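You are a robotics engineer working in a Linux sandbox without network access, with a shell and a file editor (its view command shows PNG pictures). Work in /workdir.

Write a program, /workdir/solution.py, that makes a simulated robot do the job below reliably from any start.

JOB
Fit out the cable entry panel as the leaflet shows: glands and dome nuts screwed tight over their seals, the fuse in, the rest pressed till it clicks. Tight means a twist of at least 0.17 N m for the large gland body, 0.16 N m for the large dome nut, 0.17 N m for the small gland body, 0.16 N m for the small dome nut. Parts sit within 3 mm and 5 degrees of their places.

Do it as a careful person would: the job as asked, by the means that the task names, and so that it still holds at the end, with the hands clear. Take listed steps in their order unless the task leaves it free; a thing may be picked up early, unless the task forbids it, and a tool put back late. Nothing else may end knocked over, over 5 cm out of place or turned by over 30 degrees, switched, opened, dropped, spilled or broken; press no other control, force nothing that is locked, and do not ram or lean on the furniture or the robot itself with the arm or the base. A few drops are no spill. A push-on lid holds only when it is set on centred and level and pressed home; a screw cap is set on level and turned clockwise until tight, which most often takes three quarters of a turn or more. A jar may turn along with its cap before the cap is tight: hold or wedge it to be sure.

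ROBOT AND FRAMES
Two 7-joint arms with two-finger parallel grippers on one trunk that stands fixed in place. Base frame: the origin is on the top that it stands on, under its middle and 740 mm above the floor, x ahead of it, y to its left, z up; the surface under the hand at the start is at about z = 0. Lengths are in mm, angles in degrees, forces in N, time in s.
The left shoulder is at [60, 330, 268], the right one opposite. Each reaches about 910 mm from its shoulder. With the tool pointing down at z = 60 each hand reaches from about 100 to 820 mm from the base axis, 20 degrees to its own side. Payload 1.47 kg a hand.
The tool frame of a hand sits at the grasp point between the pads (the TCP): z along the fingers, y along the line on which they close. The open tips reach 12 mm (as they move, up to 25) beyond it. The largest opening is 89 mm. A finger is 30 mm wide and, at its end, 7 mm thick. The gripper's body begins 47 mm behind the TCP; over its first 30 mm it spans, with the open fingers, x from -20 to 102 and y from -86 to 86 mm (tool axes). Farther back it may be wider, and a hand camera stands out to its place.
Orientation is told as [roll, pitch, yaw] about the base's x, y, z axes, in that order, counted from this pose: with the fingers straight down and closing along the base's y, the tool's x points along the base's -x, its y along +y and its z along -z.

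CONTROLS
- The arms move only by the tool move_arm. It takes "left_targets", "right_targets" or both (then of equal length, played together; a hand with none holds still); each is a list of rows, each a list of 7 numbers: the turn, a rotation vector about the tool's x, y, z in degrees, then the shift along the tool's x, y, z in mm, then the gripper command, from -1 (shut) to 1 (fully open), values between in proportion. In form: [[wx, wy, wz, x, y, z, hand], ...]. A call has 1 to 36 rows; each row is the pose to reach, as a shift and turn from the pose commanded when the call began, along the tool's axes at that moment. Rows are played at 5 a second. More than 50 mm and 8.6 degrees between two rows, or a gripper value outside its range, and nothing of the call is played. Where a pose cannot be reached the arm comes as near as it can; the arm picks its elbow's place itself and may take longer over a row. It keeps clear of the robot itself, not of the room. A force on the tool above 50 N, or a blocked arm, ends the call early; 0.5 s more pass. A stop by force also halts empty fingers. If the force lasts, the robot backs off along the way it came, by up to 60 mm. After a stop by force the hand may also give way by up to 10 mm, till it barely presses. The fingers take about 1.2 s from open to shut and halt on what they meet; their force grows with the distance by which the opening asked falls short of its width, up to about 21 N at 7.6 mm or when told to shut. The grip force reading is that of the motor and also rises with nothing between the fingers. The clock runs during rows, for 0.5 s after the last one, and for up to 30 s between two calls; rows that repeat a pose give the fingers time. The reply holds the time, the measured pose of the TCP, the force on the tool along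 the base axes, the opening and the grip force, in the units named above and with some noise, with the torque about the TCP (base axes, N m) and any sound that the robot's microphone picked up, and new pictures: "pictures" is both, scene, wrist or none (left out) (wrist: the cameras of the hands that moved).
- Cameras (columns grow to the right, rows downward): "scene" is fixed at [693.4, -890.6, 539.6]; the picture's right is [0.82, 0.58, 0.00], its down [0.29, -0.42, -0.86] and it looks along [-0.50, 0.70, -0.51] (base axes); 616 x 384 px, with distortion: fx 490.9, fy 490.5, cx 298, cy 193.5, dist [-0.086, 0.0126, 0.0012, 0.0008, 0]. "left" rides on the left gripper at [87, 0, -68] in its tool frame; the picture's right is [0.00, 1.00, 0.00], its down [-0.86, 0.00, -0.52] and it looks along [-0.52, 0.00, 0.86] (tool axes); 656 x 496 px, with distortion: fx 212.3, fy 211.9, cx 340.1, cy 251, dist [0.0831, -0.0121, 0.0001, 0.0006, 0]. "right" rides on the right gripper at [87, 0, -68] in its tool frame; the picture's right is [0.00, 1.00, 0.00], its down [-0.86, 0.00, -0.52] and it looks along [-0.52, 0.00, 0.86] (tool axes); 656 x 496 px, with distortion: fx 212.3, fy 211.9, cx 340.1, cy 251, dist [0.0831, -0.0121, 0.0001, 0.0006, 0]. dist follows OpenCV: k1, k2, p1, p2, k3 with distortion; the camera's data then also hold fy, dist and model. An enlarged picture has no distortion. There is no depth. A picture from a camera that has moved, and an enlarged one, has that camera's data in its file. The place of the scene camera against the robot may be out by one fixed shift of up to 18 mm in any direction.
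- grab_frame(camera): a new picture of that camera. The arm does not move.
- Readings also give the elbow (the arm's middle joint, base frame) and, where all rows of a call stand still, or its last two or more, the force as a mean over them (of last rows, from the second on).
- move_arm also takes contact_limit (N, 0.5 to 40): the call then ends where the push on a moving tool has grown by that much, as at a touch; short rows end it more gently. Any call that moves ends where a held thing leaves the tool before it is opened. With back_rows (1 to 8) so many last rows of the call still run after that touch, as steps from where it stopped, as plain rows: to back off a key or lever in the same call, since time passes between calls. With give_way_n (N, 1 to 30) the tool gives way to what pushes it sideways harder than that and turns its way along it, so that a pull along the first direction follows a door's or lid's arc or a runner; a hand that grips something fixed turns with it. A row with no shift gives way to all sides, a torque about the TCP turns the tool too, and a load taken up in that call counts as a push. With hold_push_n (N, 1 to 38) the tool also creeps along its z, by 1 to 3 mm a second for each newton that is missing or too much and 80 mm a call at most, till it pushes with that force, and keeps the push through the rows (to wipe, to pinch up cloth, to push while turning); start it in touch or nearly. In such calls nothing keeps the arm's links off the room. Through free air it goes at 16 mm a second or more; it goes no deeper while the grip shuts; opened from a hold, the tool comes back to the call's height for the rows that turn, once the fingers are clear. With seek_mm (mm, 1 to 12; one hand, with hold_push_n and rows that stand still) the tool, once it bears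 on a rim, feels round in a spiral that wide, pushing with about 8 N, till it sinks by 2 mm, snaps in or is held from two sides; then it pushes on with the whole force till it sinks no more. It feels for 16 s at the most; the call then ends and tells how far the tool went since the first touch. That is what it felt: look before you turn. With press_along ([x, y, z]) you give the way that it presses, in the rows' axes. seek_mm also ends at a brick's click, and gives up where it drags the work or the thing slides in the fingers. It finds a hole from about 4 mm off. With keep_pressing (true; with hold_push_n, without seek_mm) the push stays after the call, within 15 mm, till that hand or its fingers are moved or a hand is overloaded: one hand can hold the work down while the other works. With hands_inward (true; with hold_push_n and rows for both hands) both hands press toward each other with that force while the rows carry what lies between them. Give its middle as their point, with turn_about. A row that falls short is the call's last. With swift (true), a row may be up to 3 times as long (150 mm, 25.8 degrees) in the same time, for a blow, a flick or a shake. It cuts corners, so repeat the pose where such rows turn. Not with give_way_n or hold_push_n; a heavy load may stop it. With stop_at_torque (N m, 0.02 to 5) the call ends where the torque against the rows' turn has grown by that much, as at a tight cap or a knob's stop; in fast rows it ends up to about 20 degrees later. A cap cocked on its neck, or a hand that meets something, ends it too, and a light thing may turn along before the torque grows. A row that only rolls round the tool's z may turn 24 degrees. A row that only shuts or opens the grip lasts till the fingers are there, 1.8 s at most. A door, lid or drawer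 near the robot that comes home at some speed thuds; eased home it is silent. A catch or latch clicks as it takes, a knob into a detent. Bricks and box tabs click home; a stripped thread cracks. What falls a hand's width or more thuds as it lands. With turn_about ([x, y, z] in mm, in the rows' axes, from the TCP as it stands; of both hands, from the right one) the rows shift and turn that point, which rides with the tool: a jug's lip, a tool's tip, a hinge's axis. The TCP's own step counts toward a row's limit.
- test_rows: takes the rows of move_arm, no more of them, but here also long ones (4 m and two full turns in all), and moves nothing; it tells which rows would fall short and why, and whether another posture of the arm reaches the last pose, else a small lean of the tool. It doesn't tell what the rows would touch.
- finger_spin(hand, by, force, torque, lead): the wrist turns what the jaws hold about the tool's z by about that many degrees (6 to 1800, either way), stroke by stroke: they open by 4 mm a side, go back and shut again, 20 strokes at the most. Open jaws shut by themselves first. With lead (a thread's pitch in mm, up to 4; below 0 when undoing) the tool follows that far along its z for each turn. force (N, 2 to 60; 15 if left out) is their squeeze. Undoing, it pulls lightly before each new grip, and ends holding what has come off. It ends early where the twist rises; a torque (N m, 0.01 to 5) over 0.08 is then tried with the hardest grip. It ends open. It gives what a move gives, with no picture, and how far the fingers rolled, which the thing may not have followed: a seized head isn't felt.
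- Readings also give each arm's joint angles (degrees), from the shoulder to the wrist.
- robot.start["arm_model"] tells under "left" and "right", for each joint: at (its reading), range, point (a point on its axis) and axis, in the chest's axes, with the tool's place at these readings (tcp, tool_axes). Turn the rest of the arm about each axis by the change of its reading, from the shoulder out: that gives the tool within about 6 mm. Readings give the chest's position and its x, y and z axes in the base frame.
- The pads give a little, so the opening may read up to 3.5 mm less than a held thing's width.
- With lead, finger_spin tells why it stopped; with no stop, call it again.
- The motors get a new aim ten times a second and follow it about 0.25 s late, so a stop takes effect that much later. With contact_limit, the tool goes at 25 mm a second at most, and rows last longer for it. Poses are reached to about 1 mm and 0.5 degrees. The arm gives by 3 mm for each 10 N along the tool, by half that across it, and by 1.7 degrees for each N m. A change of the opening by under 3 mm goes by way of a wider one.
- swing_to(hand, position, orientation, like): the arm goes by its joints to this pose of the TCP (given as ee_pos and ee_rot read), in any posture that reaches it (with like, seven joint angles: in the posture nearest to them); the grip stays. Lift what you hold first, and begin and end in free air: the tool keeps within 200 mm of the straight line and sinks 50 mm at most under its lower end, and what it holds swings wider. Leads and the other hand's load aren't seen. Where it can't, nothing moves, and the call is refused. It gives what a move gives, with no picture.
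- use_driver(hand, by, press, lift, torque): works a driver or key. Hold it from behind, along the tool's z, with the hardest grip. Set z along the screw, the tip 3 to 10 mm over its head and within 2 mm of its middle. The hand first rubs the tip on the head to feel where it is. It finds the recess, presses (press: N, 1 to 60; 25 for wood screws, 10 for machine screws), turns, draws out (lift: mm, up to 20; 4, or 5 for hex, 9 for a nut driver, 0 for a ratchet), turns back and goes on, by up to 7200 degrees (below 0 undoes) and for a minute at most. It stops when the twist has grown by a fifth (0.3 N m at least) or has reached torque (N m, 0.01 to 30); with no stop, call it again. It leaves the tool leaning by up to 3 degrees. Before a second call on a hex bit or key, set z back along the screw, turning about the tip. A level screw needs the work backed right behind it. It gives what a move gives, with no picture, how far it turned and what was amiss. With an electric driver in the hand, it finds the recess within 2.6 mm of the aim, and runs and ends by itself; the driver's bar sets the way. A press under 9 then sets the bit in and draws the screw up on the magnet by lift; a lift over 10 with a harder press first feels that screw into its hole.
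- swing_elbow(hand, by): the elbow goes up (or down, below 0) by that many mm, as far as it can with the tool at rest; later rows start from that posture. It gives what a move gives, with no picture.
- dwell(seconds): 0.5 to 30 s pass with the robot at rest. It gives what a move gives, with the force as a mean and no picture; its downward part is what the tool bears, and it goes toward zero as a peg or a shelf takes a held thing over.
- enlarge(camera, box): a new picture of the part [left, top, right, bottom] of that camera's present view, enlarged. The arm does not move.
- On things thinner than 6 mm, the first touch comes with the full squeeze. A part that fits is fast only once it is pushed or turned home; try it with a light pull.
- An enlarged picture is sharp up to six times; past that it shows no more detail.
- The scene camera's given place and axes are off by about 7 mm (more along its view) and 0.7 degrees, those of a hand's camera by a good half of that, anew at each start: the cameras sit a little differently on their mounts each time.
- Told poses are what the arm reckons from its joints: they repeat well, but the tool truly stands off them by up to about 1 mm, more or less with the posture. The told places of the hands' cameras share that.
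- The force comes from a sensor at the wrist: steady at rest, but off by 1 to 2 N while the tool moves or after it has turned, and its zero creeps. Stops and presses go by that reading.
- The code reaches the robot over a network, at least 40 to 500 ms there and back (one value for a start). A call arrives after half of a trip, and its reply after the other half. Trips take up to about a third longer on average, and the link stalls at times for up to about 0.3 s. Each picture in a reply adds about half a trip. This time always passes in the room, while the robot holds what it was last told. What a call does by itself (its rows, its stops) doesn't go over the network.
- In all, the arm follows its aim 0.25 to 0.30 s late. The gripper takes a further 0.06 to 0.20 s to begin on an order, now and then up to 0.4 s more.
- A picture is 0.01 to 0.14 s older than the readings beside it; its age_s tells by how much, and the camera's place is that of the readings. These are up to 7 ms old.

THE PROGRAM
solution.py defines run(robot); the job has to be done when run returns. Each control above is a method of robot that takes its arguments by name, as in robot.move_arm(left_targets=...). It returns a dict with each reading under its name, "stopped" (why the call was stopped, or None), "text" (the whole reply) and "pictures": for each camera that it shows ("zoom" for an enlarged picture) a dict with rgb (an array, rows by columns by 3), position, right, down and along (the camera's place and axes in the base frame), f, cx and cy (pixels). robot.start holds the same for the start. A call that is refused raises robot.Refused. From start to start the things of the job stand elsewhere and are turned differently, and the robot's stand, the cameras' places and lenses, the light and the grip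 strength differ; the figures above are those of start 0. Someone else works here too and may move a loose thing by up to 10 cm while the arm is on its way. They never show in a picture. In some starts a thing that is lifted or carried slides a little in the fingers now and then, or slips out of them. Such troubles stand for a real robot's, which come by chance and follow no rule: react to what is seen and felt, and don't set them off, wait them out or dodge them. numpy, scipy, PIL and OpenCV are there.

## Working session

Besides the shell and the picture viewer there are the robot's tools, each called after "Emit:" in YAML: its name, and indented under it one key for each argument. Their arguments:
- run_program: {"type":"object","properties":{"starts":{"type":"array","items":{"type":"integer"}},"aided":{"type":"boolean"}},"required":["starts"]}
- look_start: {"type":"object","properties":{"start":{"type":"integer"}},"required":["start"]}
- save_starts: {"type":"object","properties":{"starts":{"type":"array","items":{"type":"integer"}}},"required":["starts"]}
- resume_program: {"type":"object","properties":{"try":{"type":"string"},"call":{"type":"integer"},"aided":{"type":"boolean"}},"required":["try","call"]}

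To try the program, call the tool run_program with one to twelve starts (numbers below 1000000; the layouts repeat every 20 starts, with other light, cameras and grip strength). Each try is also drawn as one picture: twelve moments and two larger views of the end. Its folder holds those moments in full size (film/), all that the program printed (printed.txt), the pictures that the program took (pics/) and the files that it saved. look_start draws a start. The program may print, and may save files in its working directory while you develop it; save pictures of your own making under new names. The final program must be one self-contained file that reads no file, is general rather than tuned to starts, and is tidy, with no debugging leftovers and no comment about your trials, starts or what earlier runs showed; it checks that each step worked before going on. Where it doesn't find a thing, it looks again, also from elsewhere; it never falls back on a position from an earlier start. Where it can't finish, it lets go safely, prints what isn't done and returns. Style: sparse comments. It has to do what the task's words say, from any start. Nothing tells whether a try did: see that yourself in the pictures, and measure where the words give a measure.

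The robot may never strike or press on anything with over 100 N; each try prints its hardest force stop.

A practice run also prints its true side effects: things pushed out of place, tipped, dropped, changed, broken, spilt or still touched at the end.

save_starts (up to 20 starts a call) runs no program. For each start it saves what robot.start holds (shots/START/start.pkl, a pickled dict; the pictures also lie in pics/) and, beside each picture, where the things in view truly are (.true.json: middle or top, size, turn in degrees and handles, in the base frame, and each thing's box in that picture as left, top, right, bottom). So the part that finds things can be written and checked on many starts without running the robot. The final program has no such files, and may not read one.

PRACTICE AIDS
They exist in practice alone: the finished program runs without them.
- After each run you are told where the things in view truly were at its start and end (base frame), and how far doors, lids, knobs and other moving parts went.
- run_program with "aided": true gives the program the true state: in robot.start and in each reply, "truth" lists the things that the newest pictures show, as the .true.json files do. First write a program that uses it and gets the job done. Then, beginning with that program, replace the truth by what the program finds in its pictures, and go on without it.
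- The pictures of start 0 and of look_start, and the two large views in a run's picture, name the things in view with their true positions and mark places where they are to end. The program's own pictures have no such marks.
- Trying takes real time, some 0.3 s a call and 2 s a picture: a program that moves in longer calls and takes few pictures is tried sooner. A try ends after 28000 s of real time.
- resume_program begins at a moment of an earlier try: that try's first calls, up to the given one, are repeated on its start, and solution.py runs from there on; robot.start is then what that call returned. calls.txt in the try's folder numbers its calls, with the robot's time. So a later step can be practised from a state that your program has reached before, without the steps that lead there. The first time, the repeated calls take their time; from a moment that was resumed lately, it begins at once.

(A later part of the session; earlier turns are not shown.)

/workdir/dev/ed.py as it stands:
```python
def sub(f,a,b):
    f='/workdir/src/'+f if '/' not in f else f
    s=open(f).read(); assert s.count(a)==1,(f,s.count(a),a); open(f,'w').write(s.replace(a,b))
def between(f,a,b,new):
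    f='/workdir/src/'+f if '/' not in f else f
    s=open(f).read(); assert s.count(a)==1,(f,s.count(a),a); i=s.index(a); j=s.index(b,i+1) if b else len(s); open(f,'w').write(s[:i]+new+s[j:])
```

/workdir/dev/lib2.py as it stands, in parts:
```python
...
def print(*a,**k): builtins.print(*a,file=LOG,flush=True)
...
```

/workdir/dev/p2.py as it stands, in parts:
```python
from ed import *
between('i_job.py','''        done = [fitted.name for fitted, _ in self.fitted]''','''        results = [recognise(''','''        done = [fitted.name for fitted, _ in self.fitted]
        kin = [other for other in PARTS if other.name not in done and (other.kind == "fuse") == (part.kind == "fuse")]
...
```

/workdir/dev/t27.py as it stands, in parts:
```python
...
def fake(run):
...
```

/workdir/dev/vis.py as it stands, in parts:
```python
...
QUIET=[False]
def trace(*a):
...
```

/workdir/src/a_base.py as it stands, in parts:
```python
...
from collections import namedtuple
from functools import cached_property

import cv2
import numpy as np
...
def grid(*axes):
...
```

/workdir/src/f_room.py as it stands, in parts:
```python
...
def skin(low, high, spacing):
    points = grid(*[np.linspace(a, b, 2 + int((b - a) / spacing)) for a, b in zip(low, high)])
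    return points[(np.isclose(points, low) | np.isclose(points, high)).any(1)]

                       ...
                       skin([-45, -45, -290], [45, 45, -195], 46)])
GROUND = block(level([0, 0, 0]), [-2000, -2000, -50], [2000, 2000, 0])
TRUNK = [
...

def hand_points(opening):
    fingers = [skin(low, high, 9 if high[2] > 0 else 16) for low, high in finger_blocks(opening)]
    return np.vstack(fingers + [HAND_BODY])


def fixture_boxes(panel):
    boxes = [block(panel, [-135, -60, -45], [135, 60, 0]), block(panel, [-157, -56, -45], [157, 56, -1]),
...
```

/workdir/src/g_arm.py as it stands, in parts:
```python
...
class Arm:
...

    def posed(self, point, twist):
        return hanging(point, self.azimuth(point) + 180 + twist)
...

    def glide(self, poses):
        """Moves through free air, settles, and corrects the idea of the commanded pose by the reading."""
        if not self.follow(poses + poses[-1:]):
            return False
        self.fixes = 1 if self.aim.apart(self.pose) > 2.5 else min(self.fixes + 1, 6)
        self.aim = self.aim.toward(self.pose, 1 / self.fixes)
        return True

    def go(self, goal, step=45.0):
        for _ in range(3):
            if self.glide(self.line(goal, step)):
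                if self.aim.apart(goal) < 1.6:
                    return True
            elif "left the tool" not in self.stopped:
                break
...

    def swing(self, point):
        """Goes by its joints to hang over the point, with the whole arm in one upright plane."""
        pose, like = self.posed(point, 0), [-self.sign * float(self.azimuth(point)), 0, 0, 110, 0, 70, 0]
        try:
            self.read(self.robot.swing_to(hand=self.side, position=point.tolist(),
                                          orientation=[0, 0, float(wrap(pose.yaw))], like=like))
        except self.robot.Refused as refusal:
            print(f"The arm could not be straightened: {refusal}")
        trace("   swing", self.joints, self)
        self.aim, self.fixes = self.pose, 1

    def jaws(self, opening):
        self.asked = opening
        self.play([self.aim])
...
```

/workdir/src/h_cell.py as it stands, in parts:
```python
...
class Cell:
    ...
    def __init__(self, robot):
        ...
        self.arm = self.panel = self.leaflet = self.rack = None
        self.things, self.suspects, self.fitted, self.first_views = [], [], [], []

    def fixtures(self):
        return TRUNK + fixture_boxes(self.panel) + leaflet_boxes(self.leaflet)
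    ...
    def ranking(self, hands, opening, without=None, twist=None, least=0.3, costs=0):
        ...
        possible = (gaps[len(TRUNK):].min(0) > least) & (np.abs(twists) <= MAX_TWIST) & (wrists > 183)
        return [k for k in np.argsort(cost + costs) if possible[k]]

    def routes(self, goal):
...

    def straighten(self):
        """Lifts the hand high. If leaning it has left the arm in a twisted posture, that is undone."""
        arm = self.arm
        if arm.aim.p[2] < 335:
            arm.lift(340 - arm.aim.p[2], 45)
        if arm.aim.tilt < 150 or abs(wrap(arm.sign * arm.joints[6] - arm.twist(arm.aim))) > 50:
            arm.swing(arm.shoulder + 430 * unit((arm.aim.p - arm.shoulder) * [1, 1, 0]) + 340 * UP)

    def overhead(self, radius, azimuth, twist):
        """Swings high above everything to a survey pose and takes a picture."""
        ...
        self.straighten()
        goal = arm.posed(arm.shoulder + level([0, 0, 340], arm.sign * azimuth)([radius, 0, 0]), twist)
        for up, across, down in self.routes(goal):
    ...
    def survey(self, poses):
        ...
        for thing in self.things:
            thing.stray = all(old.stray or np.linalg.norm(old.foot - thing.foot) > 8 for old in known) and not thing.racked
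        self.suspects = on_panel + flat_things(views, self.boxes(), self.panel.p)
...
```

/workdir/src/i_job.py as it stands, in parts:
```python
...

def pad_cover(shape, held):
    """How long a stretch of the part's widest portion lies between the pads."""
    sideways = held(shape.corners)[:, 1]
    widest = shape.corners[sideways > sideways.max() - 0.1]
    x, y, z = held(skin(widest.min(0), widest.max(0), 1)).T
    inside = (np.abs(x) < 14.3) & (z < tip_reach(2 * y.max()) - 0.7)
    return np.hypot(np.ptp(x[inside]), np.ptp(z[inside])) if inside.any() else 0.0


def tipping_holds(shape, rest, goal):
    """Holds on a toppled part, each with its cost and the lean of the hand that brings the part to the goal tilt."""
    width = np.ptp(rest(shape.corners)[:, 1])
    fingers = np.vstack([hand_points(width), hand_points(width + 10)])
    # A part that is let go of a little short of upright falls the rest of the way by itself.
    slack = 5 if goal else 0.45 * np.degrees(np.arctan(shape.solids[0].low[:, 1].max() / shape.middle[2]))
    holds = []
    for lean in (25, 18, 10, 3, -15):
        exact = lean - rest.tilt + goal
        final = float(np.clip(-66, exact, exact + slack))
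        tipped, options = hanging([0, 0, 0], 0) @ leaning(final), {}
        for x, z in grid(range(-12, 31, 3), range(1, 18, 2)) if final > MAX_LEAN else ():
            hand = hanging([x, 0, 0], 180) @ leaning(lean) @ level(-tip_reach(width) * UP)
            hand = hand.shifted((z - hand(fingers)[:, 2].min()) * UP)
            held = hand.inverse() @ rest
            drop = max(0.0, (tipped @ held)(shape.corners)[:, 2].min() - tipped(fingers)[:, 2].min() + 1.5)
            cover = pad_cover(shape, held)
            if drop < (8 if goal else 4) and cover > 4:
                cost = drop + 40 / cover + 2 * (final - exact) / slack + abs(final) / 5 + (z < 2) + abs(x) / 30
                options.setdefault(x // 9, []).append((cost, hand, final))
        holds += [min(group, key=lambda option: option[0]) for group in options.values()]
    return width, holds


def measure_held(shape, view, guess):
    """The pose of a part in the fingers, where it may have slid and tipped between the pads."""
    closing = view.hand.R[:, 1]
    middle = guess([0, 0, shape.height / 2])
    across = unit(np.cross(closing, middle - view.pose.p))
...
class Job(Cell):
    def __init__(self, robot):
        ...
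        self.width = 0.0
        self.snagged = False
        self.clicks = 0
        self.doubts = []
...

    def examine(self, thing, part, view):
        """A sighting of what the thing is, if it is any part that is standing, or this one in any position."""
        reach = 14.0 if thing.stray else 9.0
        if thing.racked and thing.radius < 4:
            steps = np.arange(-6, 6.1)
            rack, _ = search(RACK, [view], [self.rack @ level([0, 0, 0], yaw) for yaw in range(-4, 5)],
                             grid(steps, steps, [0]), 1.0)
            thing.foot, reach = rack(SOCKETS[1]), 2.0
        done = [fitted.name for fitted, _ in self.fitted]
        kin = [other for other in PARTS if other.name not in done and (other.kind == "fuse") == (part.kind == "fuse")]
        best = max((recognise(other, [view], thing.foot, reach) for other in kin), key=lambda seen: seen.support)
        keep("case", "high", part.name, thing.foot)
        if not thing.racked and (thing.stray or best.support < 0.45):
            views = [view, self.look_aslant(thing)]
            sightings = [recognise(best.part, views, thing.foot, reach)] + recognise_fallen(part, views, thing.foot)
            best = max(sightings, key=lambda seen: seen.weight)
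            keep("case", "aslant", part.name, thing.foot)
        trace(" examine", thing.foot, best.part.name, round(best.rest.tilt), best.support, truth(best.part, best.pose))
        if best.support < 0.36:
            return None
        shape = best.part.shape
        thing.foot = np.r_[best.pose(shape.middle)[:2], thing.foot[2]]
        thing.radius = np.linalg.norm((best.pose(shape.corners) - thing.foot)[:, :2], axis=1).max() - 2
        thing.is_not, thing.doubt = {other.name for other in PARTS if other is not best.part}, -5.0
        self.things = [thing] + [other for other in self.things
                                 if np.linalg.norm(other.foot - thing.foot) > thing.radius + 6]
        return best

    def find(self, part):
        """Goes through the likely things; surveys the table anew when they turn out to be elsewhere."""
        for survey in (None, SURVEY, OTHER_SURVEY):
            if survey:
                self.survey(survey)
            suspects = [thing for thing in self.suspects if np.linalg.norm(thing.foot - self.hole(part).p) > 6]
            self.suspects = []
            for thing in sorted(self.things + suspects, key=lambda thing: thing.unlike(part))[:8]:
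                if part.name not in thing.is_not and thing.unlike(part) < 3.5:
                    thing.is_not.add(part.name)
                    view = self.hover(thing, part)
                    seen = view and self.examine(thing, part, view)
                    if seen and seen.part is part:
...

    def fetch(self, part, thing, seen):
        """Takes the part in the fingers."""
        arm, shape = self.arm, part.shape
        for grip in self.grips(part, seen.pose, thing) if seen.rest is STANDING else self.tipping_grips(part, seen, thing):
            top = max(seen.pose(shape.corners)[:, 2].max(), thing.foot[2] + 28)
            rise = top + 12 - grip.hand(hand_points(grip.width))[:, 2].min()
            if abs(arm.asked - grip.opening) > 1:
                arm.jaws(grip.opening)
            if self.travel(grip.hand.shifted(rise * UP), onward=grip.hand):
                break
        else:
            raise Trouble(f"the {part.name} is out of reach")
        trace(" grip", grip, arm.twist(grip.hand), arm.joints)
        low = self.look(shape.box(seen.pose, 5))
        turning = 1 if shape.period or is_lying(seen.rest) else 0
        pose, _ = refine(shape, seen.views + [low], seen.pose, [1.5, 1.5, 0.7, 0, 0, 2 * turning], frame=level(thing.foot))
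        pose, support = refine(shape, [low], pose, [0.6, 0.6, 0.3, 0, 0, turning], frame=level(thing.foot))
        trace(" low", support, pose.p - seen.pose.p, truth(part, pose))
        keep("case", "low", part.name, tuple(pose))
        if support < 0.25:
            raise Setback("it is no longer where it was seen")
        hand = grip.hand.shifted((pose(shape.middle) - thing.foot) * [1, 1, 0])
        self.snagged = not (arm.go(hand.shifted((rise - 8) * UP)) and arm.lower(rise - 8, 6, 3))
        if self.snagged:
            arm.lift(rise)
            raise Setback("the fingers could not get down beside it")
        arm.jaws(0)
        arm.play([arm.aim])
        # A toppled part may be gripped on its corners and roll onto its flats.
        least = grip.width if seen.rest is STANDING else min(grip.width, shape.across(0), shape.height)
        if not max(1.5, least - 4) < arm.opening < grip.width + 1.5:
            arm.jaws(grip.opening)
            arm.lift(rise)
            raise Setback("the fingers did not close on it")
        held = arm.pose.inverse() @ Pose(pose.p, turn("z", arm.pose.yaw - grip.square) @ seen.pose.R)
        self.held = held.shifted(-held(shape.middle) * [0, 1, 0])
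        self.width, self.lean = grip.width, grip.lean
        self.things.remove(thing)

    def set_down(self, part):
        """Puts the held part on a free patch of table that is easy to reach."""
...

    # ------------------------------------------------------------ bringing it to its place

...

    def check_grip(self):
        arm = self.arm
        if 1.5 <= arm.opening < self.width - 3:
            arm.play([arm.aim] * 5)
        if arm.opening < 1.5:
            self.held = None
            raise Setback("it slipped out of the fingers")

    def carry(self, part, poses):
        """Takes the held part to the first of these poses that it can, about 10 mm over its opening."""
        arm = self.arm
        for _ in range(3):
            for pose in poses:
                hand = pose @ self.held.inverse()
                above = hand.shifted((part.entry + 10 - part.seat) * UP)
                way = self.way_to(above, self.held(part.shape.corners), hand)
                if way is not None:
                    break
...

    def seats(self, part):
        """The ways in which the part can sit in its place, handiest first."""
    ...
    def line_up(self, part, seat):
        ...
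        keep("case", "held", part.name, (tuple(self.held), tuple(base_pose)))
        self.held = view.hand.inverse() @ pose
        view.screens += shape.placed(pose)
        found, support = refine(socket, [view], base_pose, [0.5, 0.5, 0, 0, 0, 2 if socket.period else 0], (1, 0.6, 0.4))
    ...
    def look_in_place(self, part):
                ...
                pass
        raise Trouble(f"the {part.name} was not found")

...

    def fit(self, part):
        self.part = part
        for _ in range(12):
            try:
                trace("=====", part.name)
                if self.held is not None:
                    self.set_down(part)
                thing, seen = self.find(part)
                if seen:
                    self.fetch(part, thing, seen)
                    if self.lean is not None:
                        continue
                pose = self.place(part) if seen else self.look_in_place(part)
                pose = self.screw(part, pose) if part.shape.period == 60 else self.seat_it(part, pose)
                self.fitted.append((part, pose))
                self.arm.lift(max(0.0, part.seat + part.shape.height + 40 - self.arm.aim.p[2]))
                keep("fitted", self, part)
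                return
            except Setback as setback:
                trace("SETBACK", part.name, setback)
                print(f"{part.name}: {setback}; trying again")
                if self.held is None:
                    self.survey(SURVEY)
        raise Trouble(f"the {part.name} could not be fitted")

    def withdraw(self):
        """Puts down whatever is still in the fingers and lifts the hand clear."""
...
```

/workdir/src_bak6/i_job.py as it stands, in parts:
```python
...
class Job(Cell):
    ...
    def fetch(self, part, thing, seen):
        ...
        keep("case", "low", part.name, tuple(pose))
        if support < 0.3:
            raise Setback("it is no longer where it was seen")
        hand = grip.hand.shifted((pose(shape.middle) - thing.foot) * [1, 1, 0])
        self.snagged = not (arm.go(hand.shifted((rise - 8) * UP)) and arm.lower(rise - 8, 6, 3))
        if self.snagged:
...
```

```bash
cd /workdir; cat src/c_panel.py; cat dev/t27.py dev/t33.py
```

```text
# ---------------------------------------------------------------- panel and leaflet

PANEL_TOP = 45.0
HOLES = {
    "M32": ((-85, 4), polygon(15.6)),
    "M25": ((-18, 4), polygon(12.3)),
    "ON": ((38, 28), polygon(8.0)),
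    "230 V": ((92, 28), keyed(14.05, 9.95, 6.0)),
    "FUSE": ((38, -22), polygon(6.6)),
    "DATA": ((92, -24), polygon(10.95)),
}
BOARD = np.array([[210, 0, 0], [210, 135, 265], [-210, 135, 265], [-210, 0, 0]], float)


def panel_rims(holes, spacing=1.5):
    """Edge points of the panel's top face, with the metal on their right."""
    rims = [around(at_height(HOLES[name][1] + HOLES[name][0], 0), spacing) for name in holes]
    starts, ends = np.array([[[-120, 60, 0], [120, -60, 0]], [[120, 60, 0], [-120, -60, 0]]], float)
    rims.append(along(starts, ends, 3 * spacing)[:2])
    return [np.vstack(column) for column in zip(*rims)]


def spread_out(points, poses):
    """Points of a model under each of many poses (x, y, yaw)."""
    flat = (points[:, 0] + 1j * points[:, 1]) * np.exp(1j * np.radians(poses[:, 2:])) + poses[:, :1] + 1j * poses[:, 1:2]
    return np.stack([flat.real, flat.imag, np.broadcast_to(points[:, 2], flat.shape)], -1)


def panel_scores(views, poses):
    inner, outer = [], []
    for centre, outline in HOLES.values():
        radius = np.linalg.norm(outline, axis=1)
        inner.append(centre + polygon(0.45 * radius.min(), 6))
        outer.append(centre + polygon(radius.max() + 5, 6))
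    for side in (-1, 1):
        inner.append(np.c_[np.linspace(-100, 100, 6), np.full(6, 66 * side)])
        outer.append(np.c_[np.linspace(-100, 100, 6), np.full(6, 54 * side)])
    points = spread_out(at_height(np.vstack(inner + outer), PANEL_TOP), poses)
    scores = []
    for view in views:
        red = view.at(np.log(view.rgb[..., 0] + 6), points).reshape(len(poses), 2, -1, 6)
        step = red[:, 1].min(2) - red[:, 0].mean(2)
        scores.append(np.nan_to_num(np.clip(step / 0.4, -0.5, 1)).mean(1))
    return np.max(scores, axis=0)


def find_panel(views):
    """Tries the hole pattern in every direction from each yellow patch that may be a clamp."""
    best, best_score = None, 0.55
    yaws = np.arange(-180, 180, 2.0)
    heading = np.c_[np.cos(np.radians(yaws)), np.sin(np.radians(yaws))]
    for view in views:
        light, red, blue = np.moveaxis(view.tones, 2, 0)
        yellow = (blue < -0.4) & (red > 0.05) & (red < 0.55) & (light > -0.6)
        _, _, stats, centres = cv2.connectedComponentsWithStats(yellow.astype(np.uint8))
        for area, centre in zip(stats[1:, 4], centres[1:]):
            clamp = view.cast(centre, PANEL_TOP + 4)[0]
            if not 150 < area * view.pixel_size(clamp) ** 2 < 3000 or np.linalg.norm(clamp) > 1000:
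                continue
            poses = np.vstack([np.c_[clamp[:2] + 142 * end * heading, yaws] for end in (-1, 1)])
            nudges = grid([-4, -2, 0, 2, 4], [-4, -2, 0, 2, 4], [-1, 0, 1])
            poses = (poses[np.argsort(-panel_scores([view], poses))[:3], None] + nudges).reshape(-1, 3)
            scores = panel_scores([view], poses)
            if scores.max() > best_score:
                best, best_score = poses[scores.argmax()], scores.max()
    trace("panel", best, best_score)
    return None if best is None else level([*best[:2], PANEL_TOP], best[2])


def hides_wall(points, tangents, pose, view):
    """Rim points behind which the sheet's own thickness does not show."""
    return (np.cross(UP, tangents) * unit(pose.inverse()(view.pose.p) - points)).sum(1) < 0.12


def calibrate(views, panel):
    """The hand camera's mount error and the panel's pose, from views taken all round."""
    points, tangents = panel_rims(HOLES)
    centres = at_height([centre for centre, _ in HOLES.values()], 0)

    def pose_of(x):
        return level([x[7], x[8], PANEL_TOP], x[9])

    def model(x, view):
        def place(x, points):
            view.remount(x[:7])
            return pose_of(x)(points)
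        keep = hides_wall(points, tangents, pose_of(x), view)
        return points[keep], tangents[keep], place

    guess = np.r_[np.zeros(7), panel.p[:2], panel.yaw]
    spread = np.array([5, 5, 5, 0.7, 0.7, 0.7, 0.2, 15, 15, 4])
    poses = guess[7:] + grid(np.arange(-22, 23, 2), np.arange(-22, 23, 2), np.arange(-3, 4))
    sightings = []
    for view in views:
        view.remount(guess[:7])
        scores = panel_scores([view], poses)
        if scores.max() > 0.6:
            *place, yaw = poses[scores > scores.max() - 0.03].mean(0)
            sightings.append((view, view.project(level([*place, PANEL_TOP], yaw)(centres))))

    def misses(x):
        pixels = [(view.project(model(x, view)[2](x, centres)) - seen) * view.pixel_size(panel.p)
                  for view, seen in sightings]
        return np.nan_to_num(np.r_[np.ravel(pixels) / 3, (x - guess) / spread])

    start = least_squares(misses, guess, loss="soft_l1", x_scale=spread).x
    x, support = align(views, model, guess, spread, (4, 3, 2, 1, 0.6, 0.6), start)
    trace("calibration", x, support)
    return x[:7], pose_of(x), support


def find_leaflet(views, panel):
    """The pose of the leaflet's lower edge: a white sheet leaning away from the panel."""
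    u = np.linspace(-190, 190, 9)
    v = np.linspace(0.08, 0.5, 4)[:, None]
    inner = np.vstack([np.c_[u, np.full(9, 5), np.full(9, 10)]] +
                      [v * BOARD[1] * [0, 1, 1] + [side * 198, 0, 0] for side in (-1, 1)])
    outer = np.vstack([np.c_[u, np.full(9, -12), np.zeros(9)]] +
                      [v * BOARD[1] * [0, 1, 1] + [side * 224, 0, 0] for side in (-1, 1)])
    papers = [view.matter * np.clip(view.tones[..., 0] / 0.2 + 0.5, 0, 1) for view in views]

    def best_of(poses, blur):
        points = spread_out(np.vstack([inner, outer]), poses)
        total = 0
        for view, paper in zip(views, papers):
            seen = view.at(cv2.GaussianBlur(paper, (0, 0), blur), points)
            total = total + np.nan_to_num(seen[:, :len(inner)] - seen[:, len(inner):]).mean(1)
        return poses[np.argsort(-total)[:5]], total.max() / len(views)

    places = grid(np.arange(-300, 301, 25), np.arange(80, 400, 12), np.arange(-42, 43, 6))
    poses, _ = best_of(np.c_[panel(at_height(places[:, :2], 0))[:, :2], places[:, 2] + panel.yaw], 3)
    nudges = grid(np.arange(-15, 16, 5), np.arange(-15, 16, 5), np.arange(-4, 5, 2))
    poses, score = best_of((poses[:, None] + nudges).reshape(-1, 3), 2)
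    if score < 0.15:
        return None
    points, tangents = along(BOARD[[3, 0, 2]], BOARD[[0, 1, 3]], 8)[:2]
    x, support = align(views, lambda x, view: (points, tangents, lambda x, p: level([x[0], x[1], 0], x[2])(p)),
                       poses[0], [8, 8, 2], (10, 6, 4))
    trace("leaflet", x, score, support)
    return level([x[0], x[1], 0], x[2])
from vis import *
class FakeArm(Arm):
    def __init__(s,side):
        s.side=side; s.sign=1 if side=='left' else -1; s.shoulder=np.array([60,330.*s.sign,0]); s.joints=np.zeros(7); s.aim=s.posed(np.array([400,330.*s.sign,125]),0); s.opening=0
def fake(run):
    S=pickle.load(open(f'/workdir/runs/{run}/setup.pkl','rb')); j=Job(None); j.arm=FakeArm(S['side']); j.panel=Pose(*S['panel']); j.leaflet=Pose(*S['leaflet']); return j
if __name__=='__main__':
    j=fake('025_start160'); part=PART['fuse cap']
    for rest in part.shape.toppled():
        print(rest.tilt, rest.p)
        for about,goal in [(0,0),(0,rest.tilt),(180,rest.tilt)]:
            print(about,goal,[(round(lean_for(h.inverse())),w.round(1),f) for h,w,f in tipping_holds(part.shape,level([0,0,0],about)@rest,goal)])
    rest=[r for r in part.shape.toppled() if is_lying(r)][0]
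    th=Thing(np.array([407,-413,0.]),8,None,0,True); j.things=[th]
    seen=Sighting(part,rest,level(th.foot,30)@rest,1,1,None)
    print(len(list(j.tipping_grips(part,seen,th))))
    hold=tipping_holds(part.shape,rest,0)[0]
    hand=level(th.foot,30)@hold[0]
    print(hand(hand_points(hold[1]))[:,2].min(),hand(hand_points(hold[1]+10))[:,2].min())
from t27 import *
QUIET[0]=True
def pairs(pat):
    C=cases(pat); fitted={}
    for a,b in zip(C,C[1:]):
        if a['tag']=='high' and b['tag']=='aslant':
            j=fake(a['run']); views=[view(a),view(b)]
            for v,c in zip(views,(a,b)):
                v.hand=c['hand']
                v.screens=[solid_of(x) for x in [block(c['hand'],*q) for q in finger_blocks(c['opening'])]+fixture_boxes(j.panel.shifted(-0.6*UP))[:2]]
            yield a,b,j,views
if __name__=='__main__':
    ims=[]; rows=[]
    for a,b,j,views in pairs('027_*'):
        part=PART[a['name']]; t=b['truth']; m=np.array(t['centre']); foot=np.array(a['extra'],float)
        s=max(recognise_fallen(part,views,foot),key=lambda s:s.weight); P=s.pose
        e=np.linalg.norm(P([0,0,part.shape.height/2])-m); dt=abs(P.tilt-t['tilt']); dt=min(dt,180-dt) if part.kind in REVERSIBLE else dt
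        near=np.linalg.norm((m-foot)[:2])
        ok=e<3.5 and dt<12
        rows.append((ok,s.weight,f"{a['run'][-3:]}@{a['t']:.0f} {part.name[:12]} z{foot[2]:.0f} true{t['tilt']} got{P.tilt:.0f} s{s.support:.2f} w{s.weight:.1f} e{e:.0f} near{near:.0f}"))
        if not ok and (near<35 or s.weight>1.5): ims+=[label(tile(v,[(part.shape,P)],200,mid=foot+10*UP,rad=38),f"{a['run'][-3:]} {part.name[:9]} {s.weight:.1f}") for v in views]
    print('TRUE',sum(r[0] for r in rows)); [print(' ',r[2]) for r in sorted(r for r in rows if r[0])[:10]]
    print('FALSE'); [print(' ',r[2]) for r in sorted((r for r in rows if not r[0]),reverse=True) if r[1]>1.5 or int(r[2].split('near')[1])<35]
    sheet(ims,8)
```

```bash
cd /workdir; cp -r src src_bak7
grep -h " examine .* fuse 0 " runs/02[037]_*/log.txt | awk '{print $5, $6, $7, $8, $9}' | head -0
grep -h " examine " runs/027_*/log.txt | grep -E "fuse 0 " | sed -E 's/.*fuse 0 ([0-9.]+).*/\1/' | sort -n | tr '\n' ' '; echo
grep -h " examine " runs/027_*/log.txt | grep TRUTH | python3 -c "
import sys,re
import numpy as np
R=[]
for l in sys.stdin:
    m=re.search(r'examine \[(.*?)\] (.*?) (\d+) (-?[\d.]+) TRUTH e\[(.*?)\]',l)
    e=np.linalg.norm(eval(m[5]))
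    if e<4: R.append((float(m[4]),m[2],m[3],m[1]))
R.sort(); print(len(R)); print(*R[:14],sep='\n')
"
for r in 182 186; do grep -n "NOW\|RESULT FAIL" runs/027_start$r/log.txt | cut -c1-150; done
```

```text
0.05 0.07 0.09 0.16 0.18 0.19 0.2 0.21 0.22 0.22 0.23 0.25 0.25 0.25 0.26 0.26 0.28 0.29 0.3 0.31 0.31 0.36 0.38 0.39 0.49 0.63 0.66 0.75 0.78 0.78 0.79 0.79 0.79 0.79 0.8 0.81 0.81 0.83 0.83 0.86 0.87 960  examine [474.74,-160.0,4.0] fuse 0 -0.09 TRUTH e[145.81,-5.03,-27.98] foot44.0 yaw-156.0 eyaw-0.0 tilt90 1007  examine [260.56,-15.55,4.0] fuse 0 -0.07 TRUTH e[-55.65,24.26,17.01] foot-1.0 yaw-89.0 eyaw-0.0 tilt90 1031  examine [240.05,-45.91,4.0] fuse 0 -0.17 TRUTH e[-79.67,-10.47,17.03] foot-1.0 yaw-89.0 eyaw-0.0 tilt90 
311
(0.38, 'small dome nut', '90', '474.24,210.47,0.0')
(0.4, 'small dome nut', '90', '246.44,71.71,0.0')
(0.43, 'blue gland seal', '0', '569.12,365.96,0.0')
(0.46, 'green indicator', '0', '626.65,-408.4,0.0')
(0.48, 'large gland body', '0', '73.3,-169.8,0.0')
(0.5, 'large dome nut', '0', '439.63,197.13,0.0')
(0.5, 'mains inlet', '0', '153.08,175.14,0.0')
(0.51, 'fuse', '90', '335.59,-253.04,45.0')
(0.51, 'fuse', '90', '511.74,-312.0,0.0')
(0.51, 'green indicator', '0', '612.55,-357.44,4.0')
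(0.51, 'green indicator', '81', '634.82,-394.37,0.0')
(0.53, 'blue gland seal', '90', '245.59,-358.31,0.0')
(0.53, 'green indicator', '0', '245.67,83.54,45.0')
(0.53, 'small dome nut', '0', '531.05,264.09,0.0')
197:278 NOW blue gland seal [74.0,-38.0,11.0] 0 [-270.0,-87.0,-34.0] seen
251:356 NOW large dome nut [312.0,52.0,11.0] 0 [-166.0,145.0,-34.0] seen
399:583 NOW green indicator [451.0,-188.0,11.0] 81 [102.0,74.0,-34.0] seen
406:590 RESULT FAIL green indicator True the green indicator is out of reach
497:686 NOW fuse [507.0,-163.0,20.0] 0 [124.0,131.0,-25.0] seen
551:747 NOW fuse cap [368.0,-255.0,62.0] 0 [91.0,-32.0,17.0] seen
583:789 NOW fuse cap [368.0,-255.0,62.0] 0 [91.0,-32.0,17.0] seen
623:855 NOW fuse cap [368.0,-255.0,62.0] 0 [91.0,-32.0,17.0] seen
649:889 NOW fuse cap [368.0,-255.0,62.0] 0 [91.0,-32.0,17.0] seen
686:938 NOW fuse cap [368.0,-255.0,62.0] 0 [91.0,-32.0,17.0] seen
718:983 NOW fuse cap [368.0,-255.0,62.0] 0 [91.0,-32.0,17.0] seen
750:1025 NOW fuse cap [368.0,-255.0,62.0] 0 [91.0,-32.0,17.0] seen
776:1058 NOW fuse cap [368.0,-255.0,62.0] 0 [91.0,-32.0,17.0] seen
802:1093 NOW fuse cap [368.0,-255.0,62.0] 0 [91.0,-32.0,17.0] seen
46:88 NOW large gland body [53.0,-131.0,16.0] 0 [-220.0,-117.0,-29.0] seen
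153:282 NOW small gland body [121.0,-57.0,16.0] 0 [-224.0,-17.0,-29.0] seen
188:351 NOW small gland body [131.0,-14.0,15.0] 104 [-247.0,21.0,-30.0] seen
311:567 NOW red gland seal [137.0,80.0,12.0] 90 [-310.0,91.0,-33.0] seen
404:711 NOW blue gland seal [54.0,-48.0,11.0] 0 [-278.0,-58.0,-34.0] seen
454:788 NOW blue gland seal [246.0,-358.0,9.0] 90 [77.0,-142.0,-36.0] seen
768:1248 NOW fuse [392.0,-203.0,3.0] 90 [71.0,71.0,-42.0] seen
781:1272 NOW fuse [392.0,-203.0,3.0] 90 [71.0,71.0,-42.0] seen
796:1291 RESULT FAIL fuse True the fuse is out of reach
```

```bash
cd /workdir/dev; python3 - <<'E'
from ed import *
# --- arm
between('g_arm.py','    def glide(self, poses):','    def go(self','''    def glide(self, poses):
        """Moves through free air, settles, and corrects the idea of the commanded pose by the reading."""
        path, load = [self.aim] + poses, np.linalg.norm(self.force)
        if not self.follow(poses + poses[-1:]):
            return False
        if np.linalg.norm(self.force) > load + 12:
            trace("   BUMP")
            self.follow(self.line(path[-3:][0]))
            return False
        self.fixes = 1 if self.aim.apart(self.pose) > 2.5 else min(self.fixes + 1, 6)
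        self.aim = self.aim.toward(self.pose, 1 / self.fixes)
        return True

''')
between('g_arm.py','    def swing(self, point):','    def jaws(','''    def swing(self, point):
        """Goes by its joints to hang over the point, with the whole arm in one upright plane."""
        pose, like = self.posed(point, 0), [-self.sign * float(self.azimuth(point)), 0, 0, 110, 0, 70, 0]
        try:
            self.read(self.robot.swing_to(hand=self.side, position=point.tolist(),
                                          orientation=[0, 0, float(wrap(pose.yaw))], like=like))
        except self.robot.Refused:
            return False
        trace("   swing", self.joints, self)
        self.aim, self.fixes = self.pose, 1
        return True

''')
sub('g_arm.py','''    def posed(self, point, twist):''','''    def is_contorted(self):
        return self.aim.tilt < 150 or abs(wrap(self.sign * self.joints[6] - self.twist(self.aim))) > 45

    def around(self, radius, azimuth, z):
        return self.shoulder + level([0, 0, z], azimuth)([radius, 0, 0])

    def posed(self, point, twist):''')
# --- room
between('f_room.py','def hand_points(','def fixture_boxes','''def hand_points(opening):
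    fingers = [skin(low, high, [4, 4, 9] if high[2] > 0 else [8, 8, 16]) for low, high in finger_blocks(opening)]
    return np.vstack(fingers + [HAND_BODY])


''')
sub('f_room.py','''    points = grid(*[np.linspace(a, b, 2 + int((b - a) / spacing)) for a, b in zip(low, high)])
''','''    counts = 2 + (np.subtract(high, low) / spacing).astype(int)
    points = grid(*map(np.linspace, low, high, counts))
''')
sub('f_room.py','''GROUND = block(''','''# The wrist stands out 76 mm to one side of the hand's axis. This takes in the sides and the camera's side.
WRIST = skin([-45, -120, -290], [45, 120, -200], 25)
GROUND = block(''')
# --- cell
between('h_cell.py','    def straighten(self):','    def overhead(','''    def straighten(self):
        """Lifts the hand high. If leaning it has left the arm in a twisted posture, that is undone."""
        arm = self.arm
        if arm.aim.p[2] < 335:
            arm.lift(340 - arm.aim.p[2], 45)
        if arm.is_contorted():
            any(arm.swing(arm.around(430, azimuth, 360)) for azimuth in (arm.azimuth(arm.aim.p), -10 * arm.sign))

''')
sub('h_cell.py','''arm.posed(arm.shoulder + level([0, 0, 340], arm.sign * azimuth)([radius, 0, 0]), twist)''','''arm.posed(arm.around(radius, arm.sign * azimuth, 340), twist)''')
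sub('h_cell.py','''        self.things, self.suspects, self.fitted, self.first_views = [], [], [], []
''','''        self.things, self.suspects, self.fitted, self.first_views = [], [], [], []
        self.misses = []
''')
sub('h_cell.py','''        return [k for k in np.argsort(cost + costs) if possible[k]]
''','''        for miss in self.misses:
            possible &= [np.linalg.norm(hand.p - miss.p) > 15 or abs(wrap(hand.yaw - miss.yaw, 180)) > 25 for hand in hands]
        return [k for k in np.argsort(cost + costs) if possible[k]]
''')
E
cd /workdir; python3 - <<'E'
import re,glob
# force growth over free moves in past logs
import numpy as np
G=[]
for f in glob.glob('runs/02[37]_*/log.txt'):
    last=None
    for l in open(f):
        m=re.search(r' move (\d+) (\{.*?\})? ?p\[.*?F\[(.*?)\]',l)
        if not m: continue
        F=np.linalg.norm(eval(m[3]))
        if last is not None and not m[2] and int(m[1])>1 and F-last>5: G.append((round(F-last,1),f[9:17],l.split()[0],m[1]))
        last=F
G.sort(reverse=True); print(len(G),G[:70])
E
```

```text
36 [(np.float64(20.6), 'start190', '723', '2'), (np.float64(19.2), 'start188', '74', '2'), (np.float64(19.0), 'start188', '125', '2'), (np.float64(18.9), 'start188', '115', '2'), (np.float64(18.6), 'start190', '725', '2'), (np.float64(17.4), 'start188', '140', '2'), (np.float64(17.4), 'start188', '134', '2'), (np.float64(17.3), 'start188', '127', '2'), (np.float64(17.2), 'start188', '100', '2'), (np.float64(16.0), 'start188', '135', '2'), (np.float64(15.9), 'start188', '89', '2'), (np.float64(15.6), 'start188', '82', '2'), (np.float64(15.6), 'start188', '114', '2'), (np.float64(15.5), 'start188', '76', '2'), (np.float64(15.3), 'start188', '141', '2'), (np.float64(15.2), 'start188', '90', '2'), (np.float64(15.2), 'start188',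 '83', '2'), (np.float64(15.2), 'start188', '101', '2'), (np.float64(15.1), 'start188', '84', '2'), (np.float64(15.1), 'start188', '110', '2'), (np.float64(15.1), 'start188', '107', '2'), (np.float64(14.6), 'start188', '108', '2'), (np.float64(14.5), 'start188', '142', '2'), (np.float64(14.4), 'start188', '132', '2'), (np.float64(11.6), 'start182', '812', '36'), (np.float64(7.5), 'start182', '383', '22'), (np.float64(7.1), 'start182', '156', '33'), (np.float64(7.0), 'start182', '335', '35'), (np.float64(6.7), 'start190', '159', '9'), (np.float64(6.7), 'start182', '14', '24'), (np.float64(6.6), 'start182', '477', '19'), (np.float64(5.8), 'start183', '202', '29'), (np.float64(5.6), 'start186', '814', '14'), (np.float64(5.5), 'start183', '14', '26'), (np.float64(5.4), 'start182', '462', '16'), (np.float64(5.0), 'start183', '458', '19')]
```

```bash
cd /workdir/dev; python3 - <<'E'
from ed import *
import re
for f in ('g_arm.py','h_cell.py'):
    p='/workdir/src/'+f; s=open(p).read()
    s=s.replace('def around(self, radius','def point_at(self, radius').replace('arm.around(','arm.point_at(').replace('self.misses','self.tried').replace('for miss in','for old in').replace('miss.p','old.p').replace('miss.yaw','old.yaw')
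    open(p,'w').write(s)
sub('h_cell.py','''        self.things, self.suspects, self.fitted, self.first_views = [], [], [], []
        self.tried = []
''','''        self.things, self.suspects, self.fitted, self.first_views, self.tried = [], [], [], [], []
''')
between('i_job.py','def pad_cover(','def measure_held','''def pad_cover(shape, held):
    """How long a stretch of the part's widest portion lies between the pads."""
    sideways = held(shape.corners)[:, 1]
    widest = shape.corners[sideways > sideways.max() - 0.1]
    x, y, z = held(skin(widest.min(0), widest.max(0), 1)).T
    inside = (np.abs(x) < 14.3) & (z < tip_reach(2 * y.max()) - 0.7)
    return np.hypot(np.ptp(x[inside]), np.ptp(z[inside])) if inside.any() else 0.0


def holds_on(shape, rest, goal):
    """A resting part's width, and holds on it: their cost, the hand, and its lean for giving the part the goal tilt."""
    low, high = rest(shape.corners).min(0), rest(shape.corners).max(0)
    width = high[1] - low[1]
    tip, fingers = tip_reach(width), np.vstack([hand_points(width), hand_points(width + 10)])
    # A part that is let go of a little short of upright falls the rest of the way by itself.
    slack = 5 if goal else 0.45 * np.degrees(np.arctan(shape.solids[0].low[:, 1].max() / shape.middle[2]))
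    holds = {}
    for lean in (25, 18, 10, 0, -15):
        exact = lean - rest.tilt + goal
        final = float(np.clip(-66, exact, exact + slack))
        tipped = hanging([0, 0, 0], 0) @ leaning(final)
        lowest = hanging([0, low[1] + width / 2, 0], 180) @ leaning(lean) @ level(-tip * UP)
        lowest = lowest.shifted(-lowest(fingers)[:, 2].min() * UP)
        for x, z in grid(range(-12, 31, 3), np.arange(1, high[2] - 2, 2)) if final > MAX_LEAN else ():
            hand = lowest.shifted([x, 0, z])
            held = hand.inverse() @ rest
            drop = max(0.0, (tipped @ held)(shape.corners)[:, 2].min() - tipped(fingers)[:, 2].min() + 1.5)
            cover, middle = pad_cover(shape, held), held(shape.middle)
            if goal == rest.tilt and abs(middle[0]) < 11.5 and middle[2] < tip - 1.5:
                cover = max(cover, 4.1)
            if drop < (8 if goal else 4) and cover > 4:
                cost = drop + 40 / cover + 2 * (final - exact) / slack + abs(final) / 5 + (z < 2) + abs(x) / 15
                holds.setdefault((lean, x // 9, z // 8), []).append((cost, hand, final))
    return width, [min(group, key=lambda hold: hold[0]) for group in holds.values()]


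''')
sub('i_job.py','''        self.snagged = False
''','')
between('i_job.py','    def examine(self','    def fetch(self','''    def examine(self, thing, part, view):
        """A sighting of what the thing is, if it is any part that is standing, or this one in any position."""
        reach, least = 14.0 if thing.stray else 9.0, 0.36
        if thing.racked and thing.radius < 4:
            steps = np.arange(-6, 6.1)
            rack, _ = search(RACK, [view], [self.rack @ level([0, 0, 0], yaw) for yaw in range(-4, 5)],
                             grid(steps, steps, [0]), 1.0)
            thing.foot, reach, least = rack(SOCKETS[1]), 2.0, 0.45
        done = [fitted.name for fitted, _ in self.fitted]
        kin = [other for other in PARTS if other.name not in done and (other.kind == "fuse") == (part.kind == "fuse")]
        best = max((recognise(other, [view], thing.foot, reach) for other in kin), key=lambda seen: seen.support)
        keep("case", "high", part.name, thing.foot)
        if not thing.racked and (thing.stray or best.support < 0.45):
            views = [view, self.look_aslant(thing)]
            sightings = [recognise(best.part, views, thing.foot, reach)] + recognise_fallen(part, views, thing.foot)
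            best = max(sightings, key=lambda seen: seen.weight * self.has_room_for(seen))
            least = least if best.weight * self.has_room_for(best) > 2 else 1
            keep("case", "aslant", part.name, thing.foot)
        trace(" examine", thing.foot, best.part.name, round(best.rest.tilt), best.support, best.weight, truth(best.part, best.pose))
        if best.support < least:
            return None
        shape = best.part.shape
        thing.foot = np.r_[best.pose(shape.middle)[:2], thing.foot[2]]
        thing.radius = np.linalg.norm((best.pose(shape.corners) - thing.foot)[:, :2], axis=1).max() - 2
        thing.is_not, thing.doubt = {other.name for other in PARTS if other is not best.part}, -5.0
        self.things = [thing] + [other for other in self.things
                                 if np.linalg.norm(other.foot - thing.foot) > max(10, thing.radius + 2)]
        return best

    def has_room_for(self, seen):
        """False if the part would be sunk into a clamp or one of the feet."""
        corners = seen.pose(seen.part.shape.corners)
        return min(distance(box, corners).min() for box in fixture_boxes(self.panel)[2:]) > -2

    def find(self, part, afresh):
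        """Goes through the likely things and gives those that are the part; surveys the table when they run out."""
        def doubt(thing):
            return thing.unlike(part) + sum(np.linalg.norm((hand.p - thing.foot)[:2]) < 25 for hand in self.tried)

        for survey in (None, SURVEY, OTHER_SURVEY)[afresh:]:
            if survey:
                self.survey(survey)
            suspects = [thing for thing in self.suspects if np.linalg.norm(thing.foot - self.hole(part).p) > 6]
            self.suspects = []
            for thing in sorted(self.things + suspects, key=doubt)[:8]:
                if part.name not in thing.is_not and thing.unlike(part) < 3.5:
                    thing.is_not.add(part.name)
                    view = self.hover(thing, part)
                    seen = view and self.examine(thing, part, view)
                    if seen and seen.part is part:
                        yield thing, seen
                    elif not (seen or survey or thing.stray):
                        break

    def fitting_grips(self, part, seen, thing):
        """Ways to grip a standing part from which it can be fitted, best first."""
        shape, yaw = part.shape, seen.pose.yaw
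        squares = {0: [range(0, 360, 15)], 60: [range(0, 360, 60)], 360: [(0, 180), (90, 270)]}[shape.period]
        for skew in (0, 10, 20) if shape.period else (0,):
            for angles in squares:
                width, opening = shape.across(angles[0]), shape.across(angles[0] + skew) + 11
                point = thing.foot + (part.tips + tip_reach(width)) * UP
                hands = [hanging(point, yaw + angle + side) for angle in angles for side in {-skew, skew}]
                for hand in self.handiest(hands, opening, thing, least=1.5)[:5]:
                    angle = min(angles, key=lambda angle: abs(wrap(hand.yaw - yaw - angle)))
                    seated = hanging(self.hole(part).p, self.panel.yaw + angle)
                    if shape.period < 360 or abs(self.arm.twist(seated)) < MAX_TWIST - 5:
                        yield Grip(hand, yaw + angle, width, opening, None)

    def other_grips(self, part, seen, thing):
        """Ways to grip a part so as to stand it up, to lay it on its side, or else just to move it."""
        shape, rest = part.shape, seen.rest
        heading = (seen.pose @ rest.inverse()).yaw
        alike = (180 if part.kind in REVERSIBLE else 360) if is_lying(rest) else min(shape.period or 30, 180)
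        tiers = [] if rest is STANDING else [(0, 90 if rest.tilt > 120 else 0)]
        tiers += [(about, rest.tilt) for about in sorted(range(0, alike, 15), key=lambda a: (abs(wrap(a, 90)), a % 180))]
        for margin, least in ((10, 0.6), (6, 0.3)):
            for about, goal in tiers:
                width, holds = holds_on(shape, level([0, 0, 0], about) @ rest, goal)
                holds = [(cost, level(thing.foot, heading - about + yaw) @ hand, lean)
                         for cost, hand, lean in holds for yaw in range(0, 360, alike)]
                if holds:
                    (costs, hands, leans), grips = zip(*holds), {}
                    for k in self.ranking(hands, width + margin, thing, least=least, costs=5 * np.array(costs)):
                        grip = Grip(hands[k], hands[k].yaw, width, width + margin, leans[k])
                        grips.setdefault((round(grip.square), round(grip.lean)), grip)
                    yield from list(grips.values())[:6]

''')
between('i_job.py','    def fetch(self','    # ------------------------------------------------------------ bringing','''    def fetch(self, part, thing, seen):
        """Takes the part in the fingers. False if it is out of reach."""
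        arm, shape = self.arm, part.shape
        for grip in chain(self.fitting_grips(part, seen, thing) if seen.rest is STANDING else (),
                          self.other_grips(part, seen, thing)):
            top = max(seen.pose(shape.corners)[:, 2].max(), thing.foot[2] + 28)
            rise = top + 12 - grip.hand(hand_points(grip.width))[:, 2].min()
            if abs(arm.asked - grip.opening) > 1:
                arm.jaws(grip.opening)
            if self.travel(grip.hand.shifted(rise * UP), onward=grip.hand):
                break
        else:
            print(f"{part.name}: no grip is within reach")
            return False
        trace(" grip", grip, arm.twist(grip.hand), arm.joints)
        self.tried.append(grip.hand)
        low = self.look(shape.box(seen.pose, 5))
        turning = 1 if shape.period or is_lying(seen.rest) else 0
        pose, _ = refine(shape, seen.views + [low], seen.pose, [1.5, 1.5, 0.7, 0, 0, 2 * turning], frame=level(thing.foot))
        pose, support = refine(shape, [low], pose, [0.6, 0.6, 0.3, 0, 0, turning], frame=level(thing.foot))
        trace(" low", support, pose.p - seen.pose.p, truth(part, pose))
        keep("case", "low", part.name, tuple(pose))
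        if support < 0.25:
            raise Setback("it is no longer where it was seen")
        hand = grip.hand.shifted((pose(shape.middle) - thing.foot) * [1, 1, 0])
        if not (arm.go(hand.shifted((rise - 8) * UP)) and arm.lower(rise - 8, 6, 3)):
            arm.lift(rise)
            raise Setback("the fingers could not get down beside it")
        arm.jaws(0)
        arm.play([arm.aim])
        if not max(1.5, grip.width - 4 if grip.lean is None else 0) < arm.opening < grip.width + 1.5:
            arm.jaws(grip.opening)
            arm.lift(rise)
            raise Setback("the fingers did not close on it")
        held = arm.pose.inverse() @ Pose(pose.p, turn("z", arm.pose.yaw - grip.square) @ seen.pose.R)
        sideways = held(shape.corners)[:, 1]
        self.held = held.shifted([0, -(sideways.min() + sideways.max()) / 2, 0])
        self.width, self.lean = grip.width, grip.lean
        self.things.remove(thing)
        return True

    def check_grip(self):
        arm = self.arm
        if 1.5 <= arm.opening < self.width - 3:
            arm.play([arm.aim] * 5)
        if arm.opening < 1.5:
            self.held = None
            raise Setback("it slipped out of the fingers")

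    def bring(self, goal, onward):
        """Takes the held part along, if the hand can go on from the goal to the onward pose."""
        way = self.way_to(goal, self.held(self.part.shape.corners), onward)
        arrived = way is not None and self.arm.glide(way)
        self.check_grip()
        return arrived

    def lean_over(self, hand):
        """Above a pose that leans far over, turns the hand and then leans it. True if the wrist is on top."""
        top = np.r_[hand.p[:2], 150]
        if clearances(self.boxes(), [hand], WRIST).min() < 10 or not self.bring(hanging(top, hand.yaw), hand):
            return False
        if self.bring(Pose(top, hand.R), hand) and abs(self.arm.joints[6]) > 70:
            return True
        trace(" wrist under", self.arm.joints)
        self.straighten()
        return False

    def set_down(self, part):
        """Puts the held part on a free patch of table that is easy to reach."""
        arm, shape = self.arm, part.shape
        lean = lean_for(self.held) if self.lean is None else self.lean
        tipped, steep = hanging([0, 0, 0], 0) @ leaning(lean), lean < -30
        z = -min((tipped @ self.held)(shape.corners)[:, 2].min(), tipped(hand_points(self.width))[:, 2].min() - 1.5)
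        steps = np.arange(-400, 401, 20)
        spots = at_height(self.panel.p[:2] + grid(steps, steps), 0)
        room = np.min([distance(box, spots + 5 * UP) for box in self.boxes()], axis=0)
        reach, away = (np.linalg.norm(spots - point, axis=1) for point in (arm.shoulder, self.panel.p))
        cost = sum(np.clip(excess, 0, None) for excess in (90 - room, abs(reach - 400) - 80, 110 - spots[:, 0], away - 380))
        twists = (-120, -105, -90, 90, 105, 120) if steep else range(-120, 121, 30)
        for spot in spots[np.argsort(cost + np.linalg.norm(spots - arm.aim.p, axis=1) / 30)[:180:3]]:
            hands = [arm.posed(spot + z * UP, twist) @ leaning(lean) for twist in twists]
            hands = [hand.shifted((spot - (hand @ self.held)(shape.middle)) * [1, 1, 0]) for hand in hands]
            for hand in self.handiest(hands, self.width + 10, least=1)[:6:2]:
                if (not steep or self.lean_over(hand)) and self.bring(hand.shifted(12 * UP), hand.shifted(-3 * UP)):
                    arm.lower(16, 4.5)
                    trace(" set down", hand, lean, arm.pose.p - hand.p, arm.joints)
                    arm.jaws(self.width + 10)
                    self.held = None
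                    arm.lift(shape.height + 25)
                    self.things.append(Thing(spot, shape.radius, part.tone, -5.0, True))
                    return
        raise Trouble(f"the {part.name} could not be put down")

''')
between('i_job.py','''    def check_grip(self):
        arm = self.arm
        if 1.5 <= arm.opening < self.width - 3:
            arm.play([arm.aim] * 5)
        if arm.opening < 1.5:
            self.held = None
            raise Setback("it slipped out of the fingers")

    def carry(''','    def seats(','''    def carry(self, part, poses):
        """Takes the held part to the first of these poses that it can, about 10 mm over its opening."""
        for pose in poses * 2:
            hand = pose @ self.held.inverse()
            if self.bring(hand.shifted((part.entry + 10 - part.seat) * UP), hand):
                return pose
        raise Setback("it could not be brought to its place")

''')
sub('i_job.py','''        self.held = view.hand.inverse() @ pose
        view.screens''','''        if support < 0.3:
            raise Setback("it does not sit in the fingers as it should")
        self.held = view.hand.inverse() @ pose
        view.screens''')
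between('i_job.py','    def fit(self, part):','    def withdraw','''    def fit(self, part):
        self.part, self.tried, lost = part, [], False
        for _ in range(14):
            try:
                trace("=====", part.name)
                if self.held is not None:
                    self.set_down(part)
                if self.arm.is_contorted():
                    self.straighten()
                found, lost = any(self.fetch(part, *sighted) for sighted in self.find(part, lost)), False
                if found and self.lean is not None:
                    continue
                pose = self.place(part) if found else self.look_in_place(part)
                pose = self.screw(part, pose) if part.shape.period == 60 else self.seat_it(part, pose)
                self.fitted.append((part, pose))
                self.arm.lift(max(0.0, part.seat + part.shape.height + 40 - self.arm.aim.p[2]))
                keep("fitted", self, part)
                return
            except Setback as setback:
                trace("SETBACK", part.name, setback)
                print(f"{part.name}: {setback}; trying again")
                lost = self.held is None
        raise Trouble(f"the {part.name} could not be fitted")

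''')
sub('i_job.py','raise Trouble(f"the {part.name} was not found")','raise Trouble(f"the {part.name} was not found within reach")')
sub('a_base.py','from functools import cached_property\n','from functools import cached_property\nfrom itertools import chain\n')
E
cat > t40.py <<'E'
from t27 import *
QUIET[0]=True
def trial(run,name,xy,tilt,yaws):
    j=fake(run); part=PART[name]; out=[]
    rest=STANDING if tilt==0 else min(part.shape.toppled(),key=lambda r:abs(r.tilt-tilt))
    for yaw in yaws:
        foot=j.panel([*xy,-45]); th=Thing(foot,15,None,0,True); j.things=[th]
        seen=Sighting(part,rest,level(foot,j.panel.yaw+yaw)@rest,1,1,None); t=time.time()
        g=next(j.other_grips(part,seen,th),None)
        out.append(f"{yaw}:-" if g is None else f"{yaw}:w{g.width:.0f}+{g.opening-g.width:.0f} l{g.lean:.0f} {time.time()-t:.0f}s")
    print(name,xy,*out,sep=' | ')
trial('027_start186','fuse',(71,71),90,range(0,180,30))
trial('027_start186','fuse',(71,65),90,range(0,180,30))
trial('027_start182','green indicator',(102,74),81,range(0,360,60))
trial('027_start182','fuse cap',(102,69),0,[0])
trial('027_start182','large dome nut',(102,75),0,[0,20,40])
E
python3 t40.py
```

```text
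fuse | (71, 71) | 0:w32+10 l0 0s | 30:w30+10 l0 0s | 60:w6+10 l0 0s | 90:w6+10 l0 0s | 120:w6+10 l0 0s | 150:w30+10 l0 0s
fuse | (71, 65) | 0:w32+10 l0 0s | 30:- | 60:- | 90:w6+10 l0 0s | 120:- | 150:-
green indicator | (102, 74) | 0:w37+10 l10 1s | 60:w22+10 l-71 0s | 120:w22+10 l-71 0s | 180:w37+10 l0 1s | 240:w25+10 l10 1s | 300:w25+10 l10 1s
fuse cap | (102, 69) | 0:w16+10 l0 1s
large dome nut | (102, 75) | 0:w37+10 l10 1s | 20:w37+10 l0 1s | 40:w37+10 l0 1s
```

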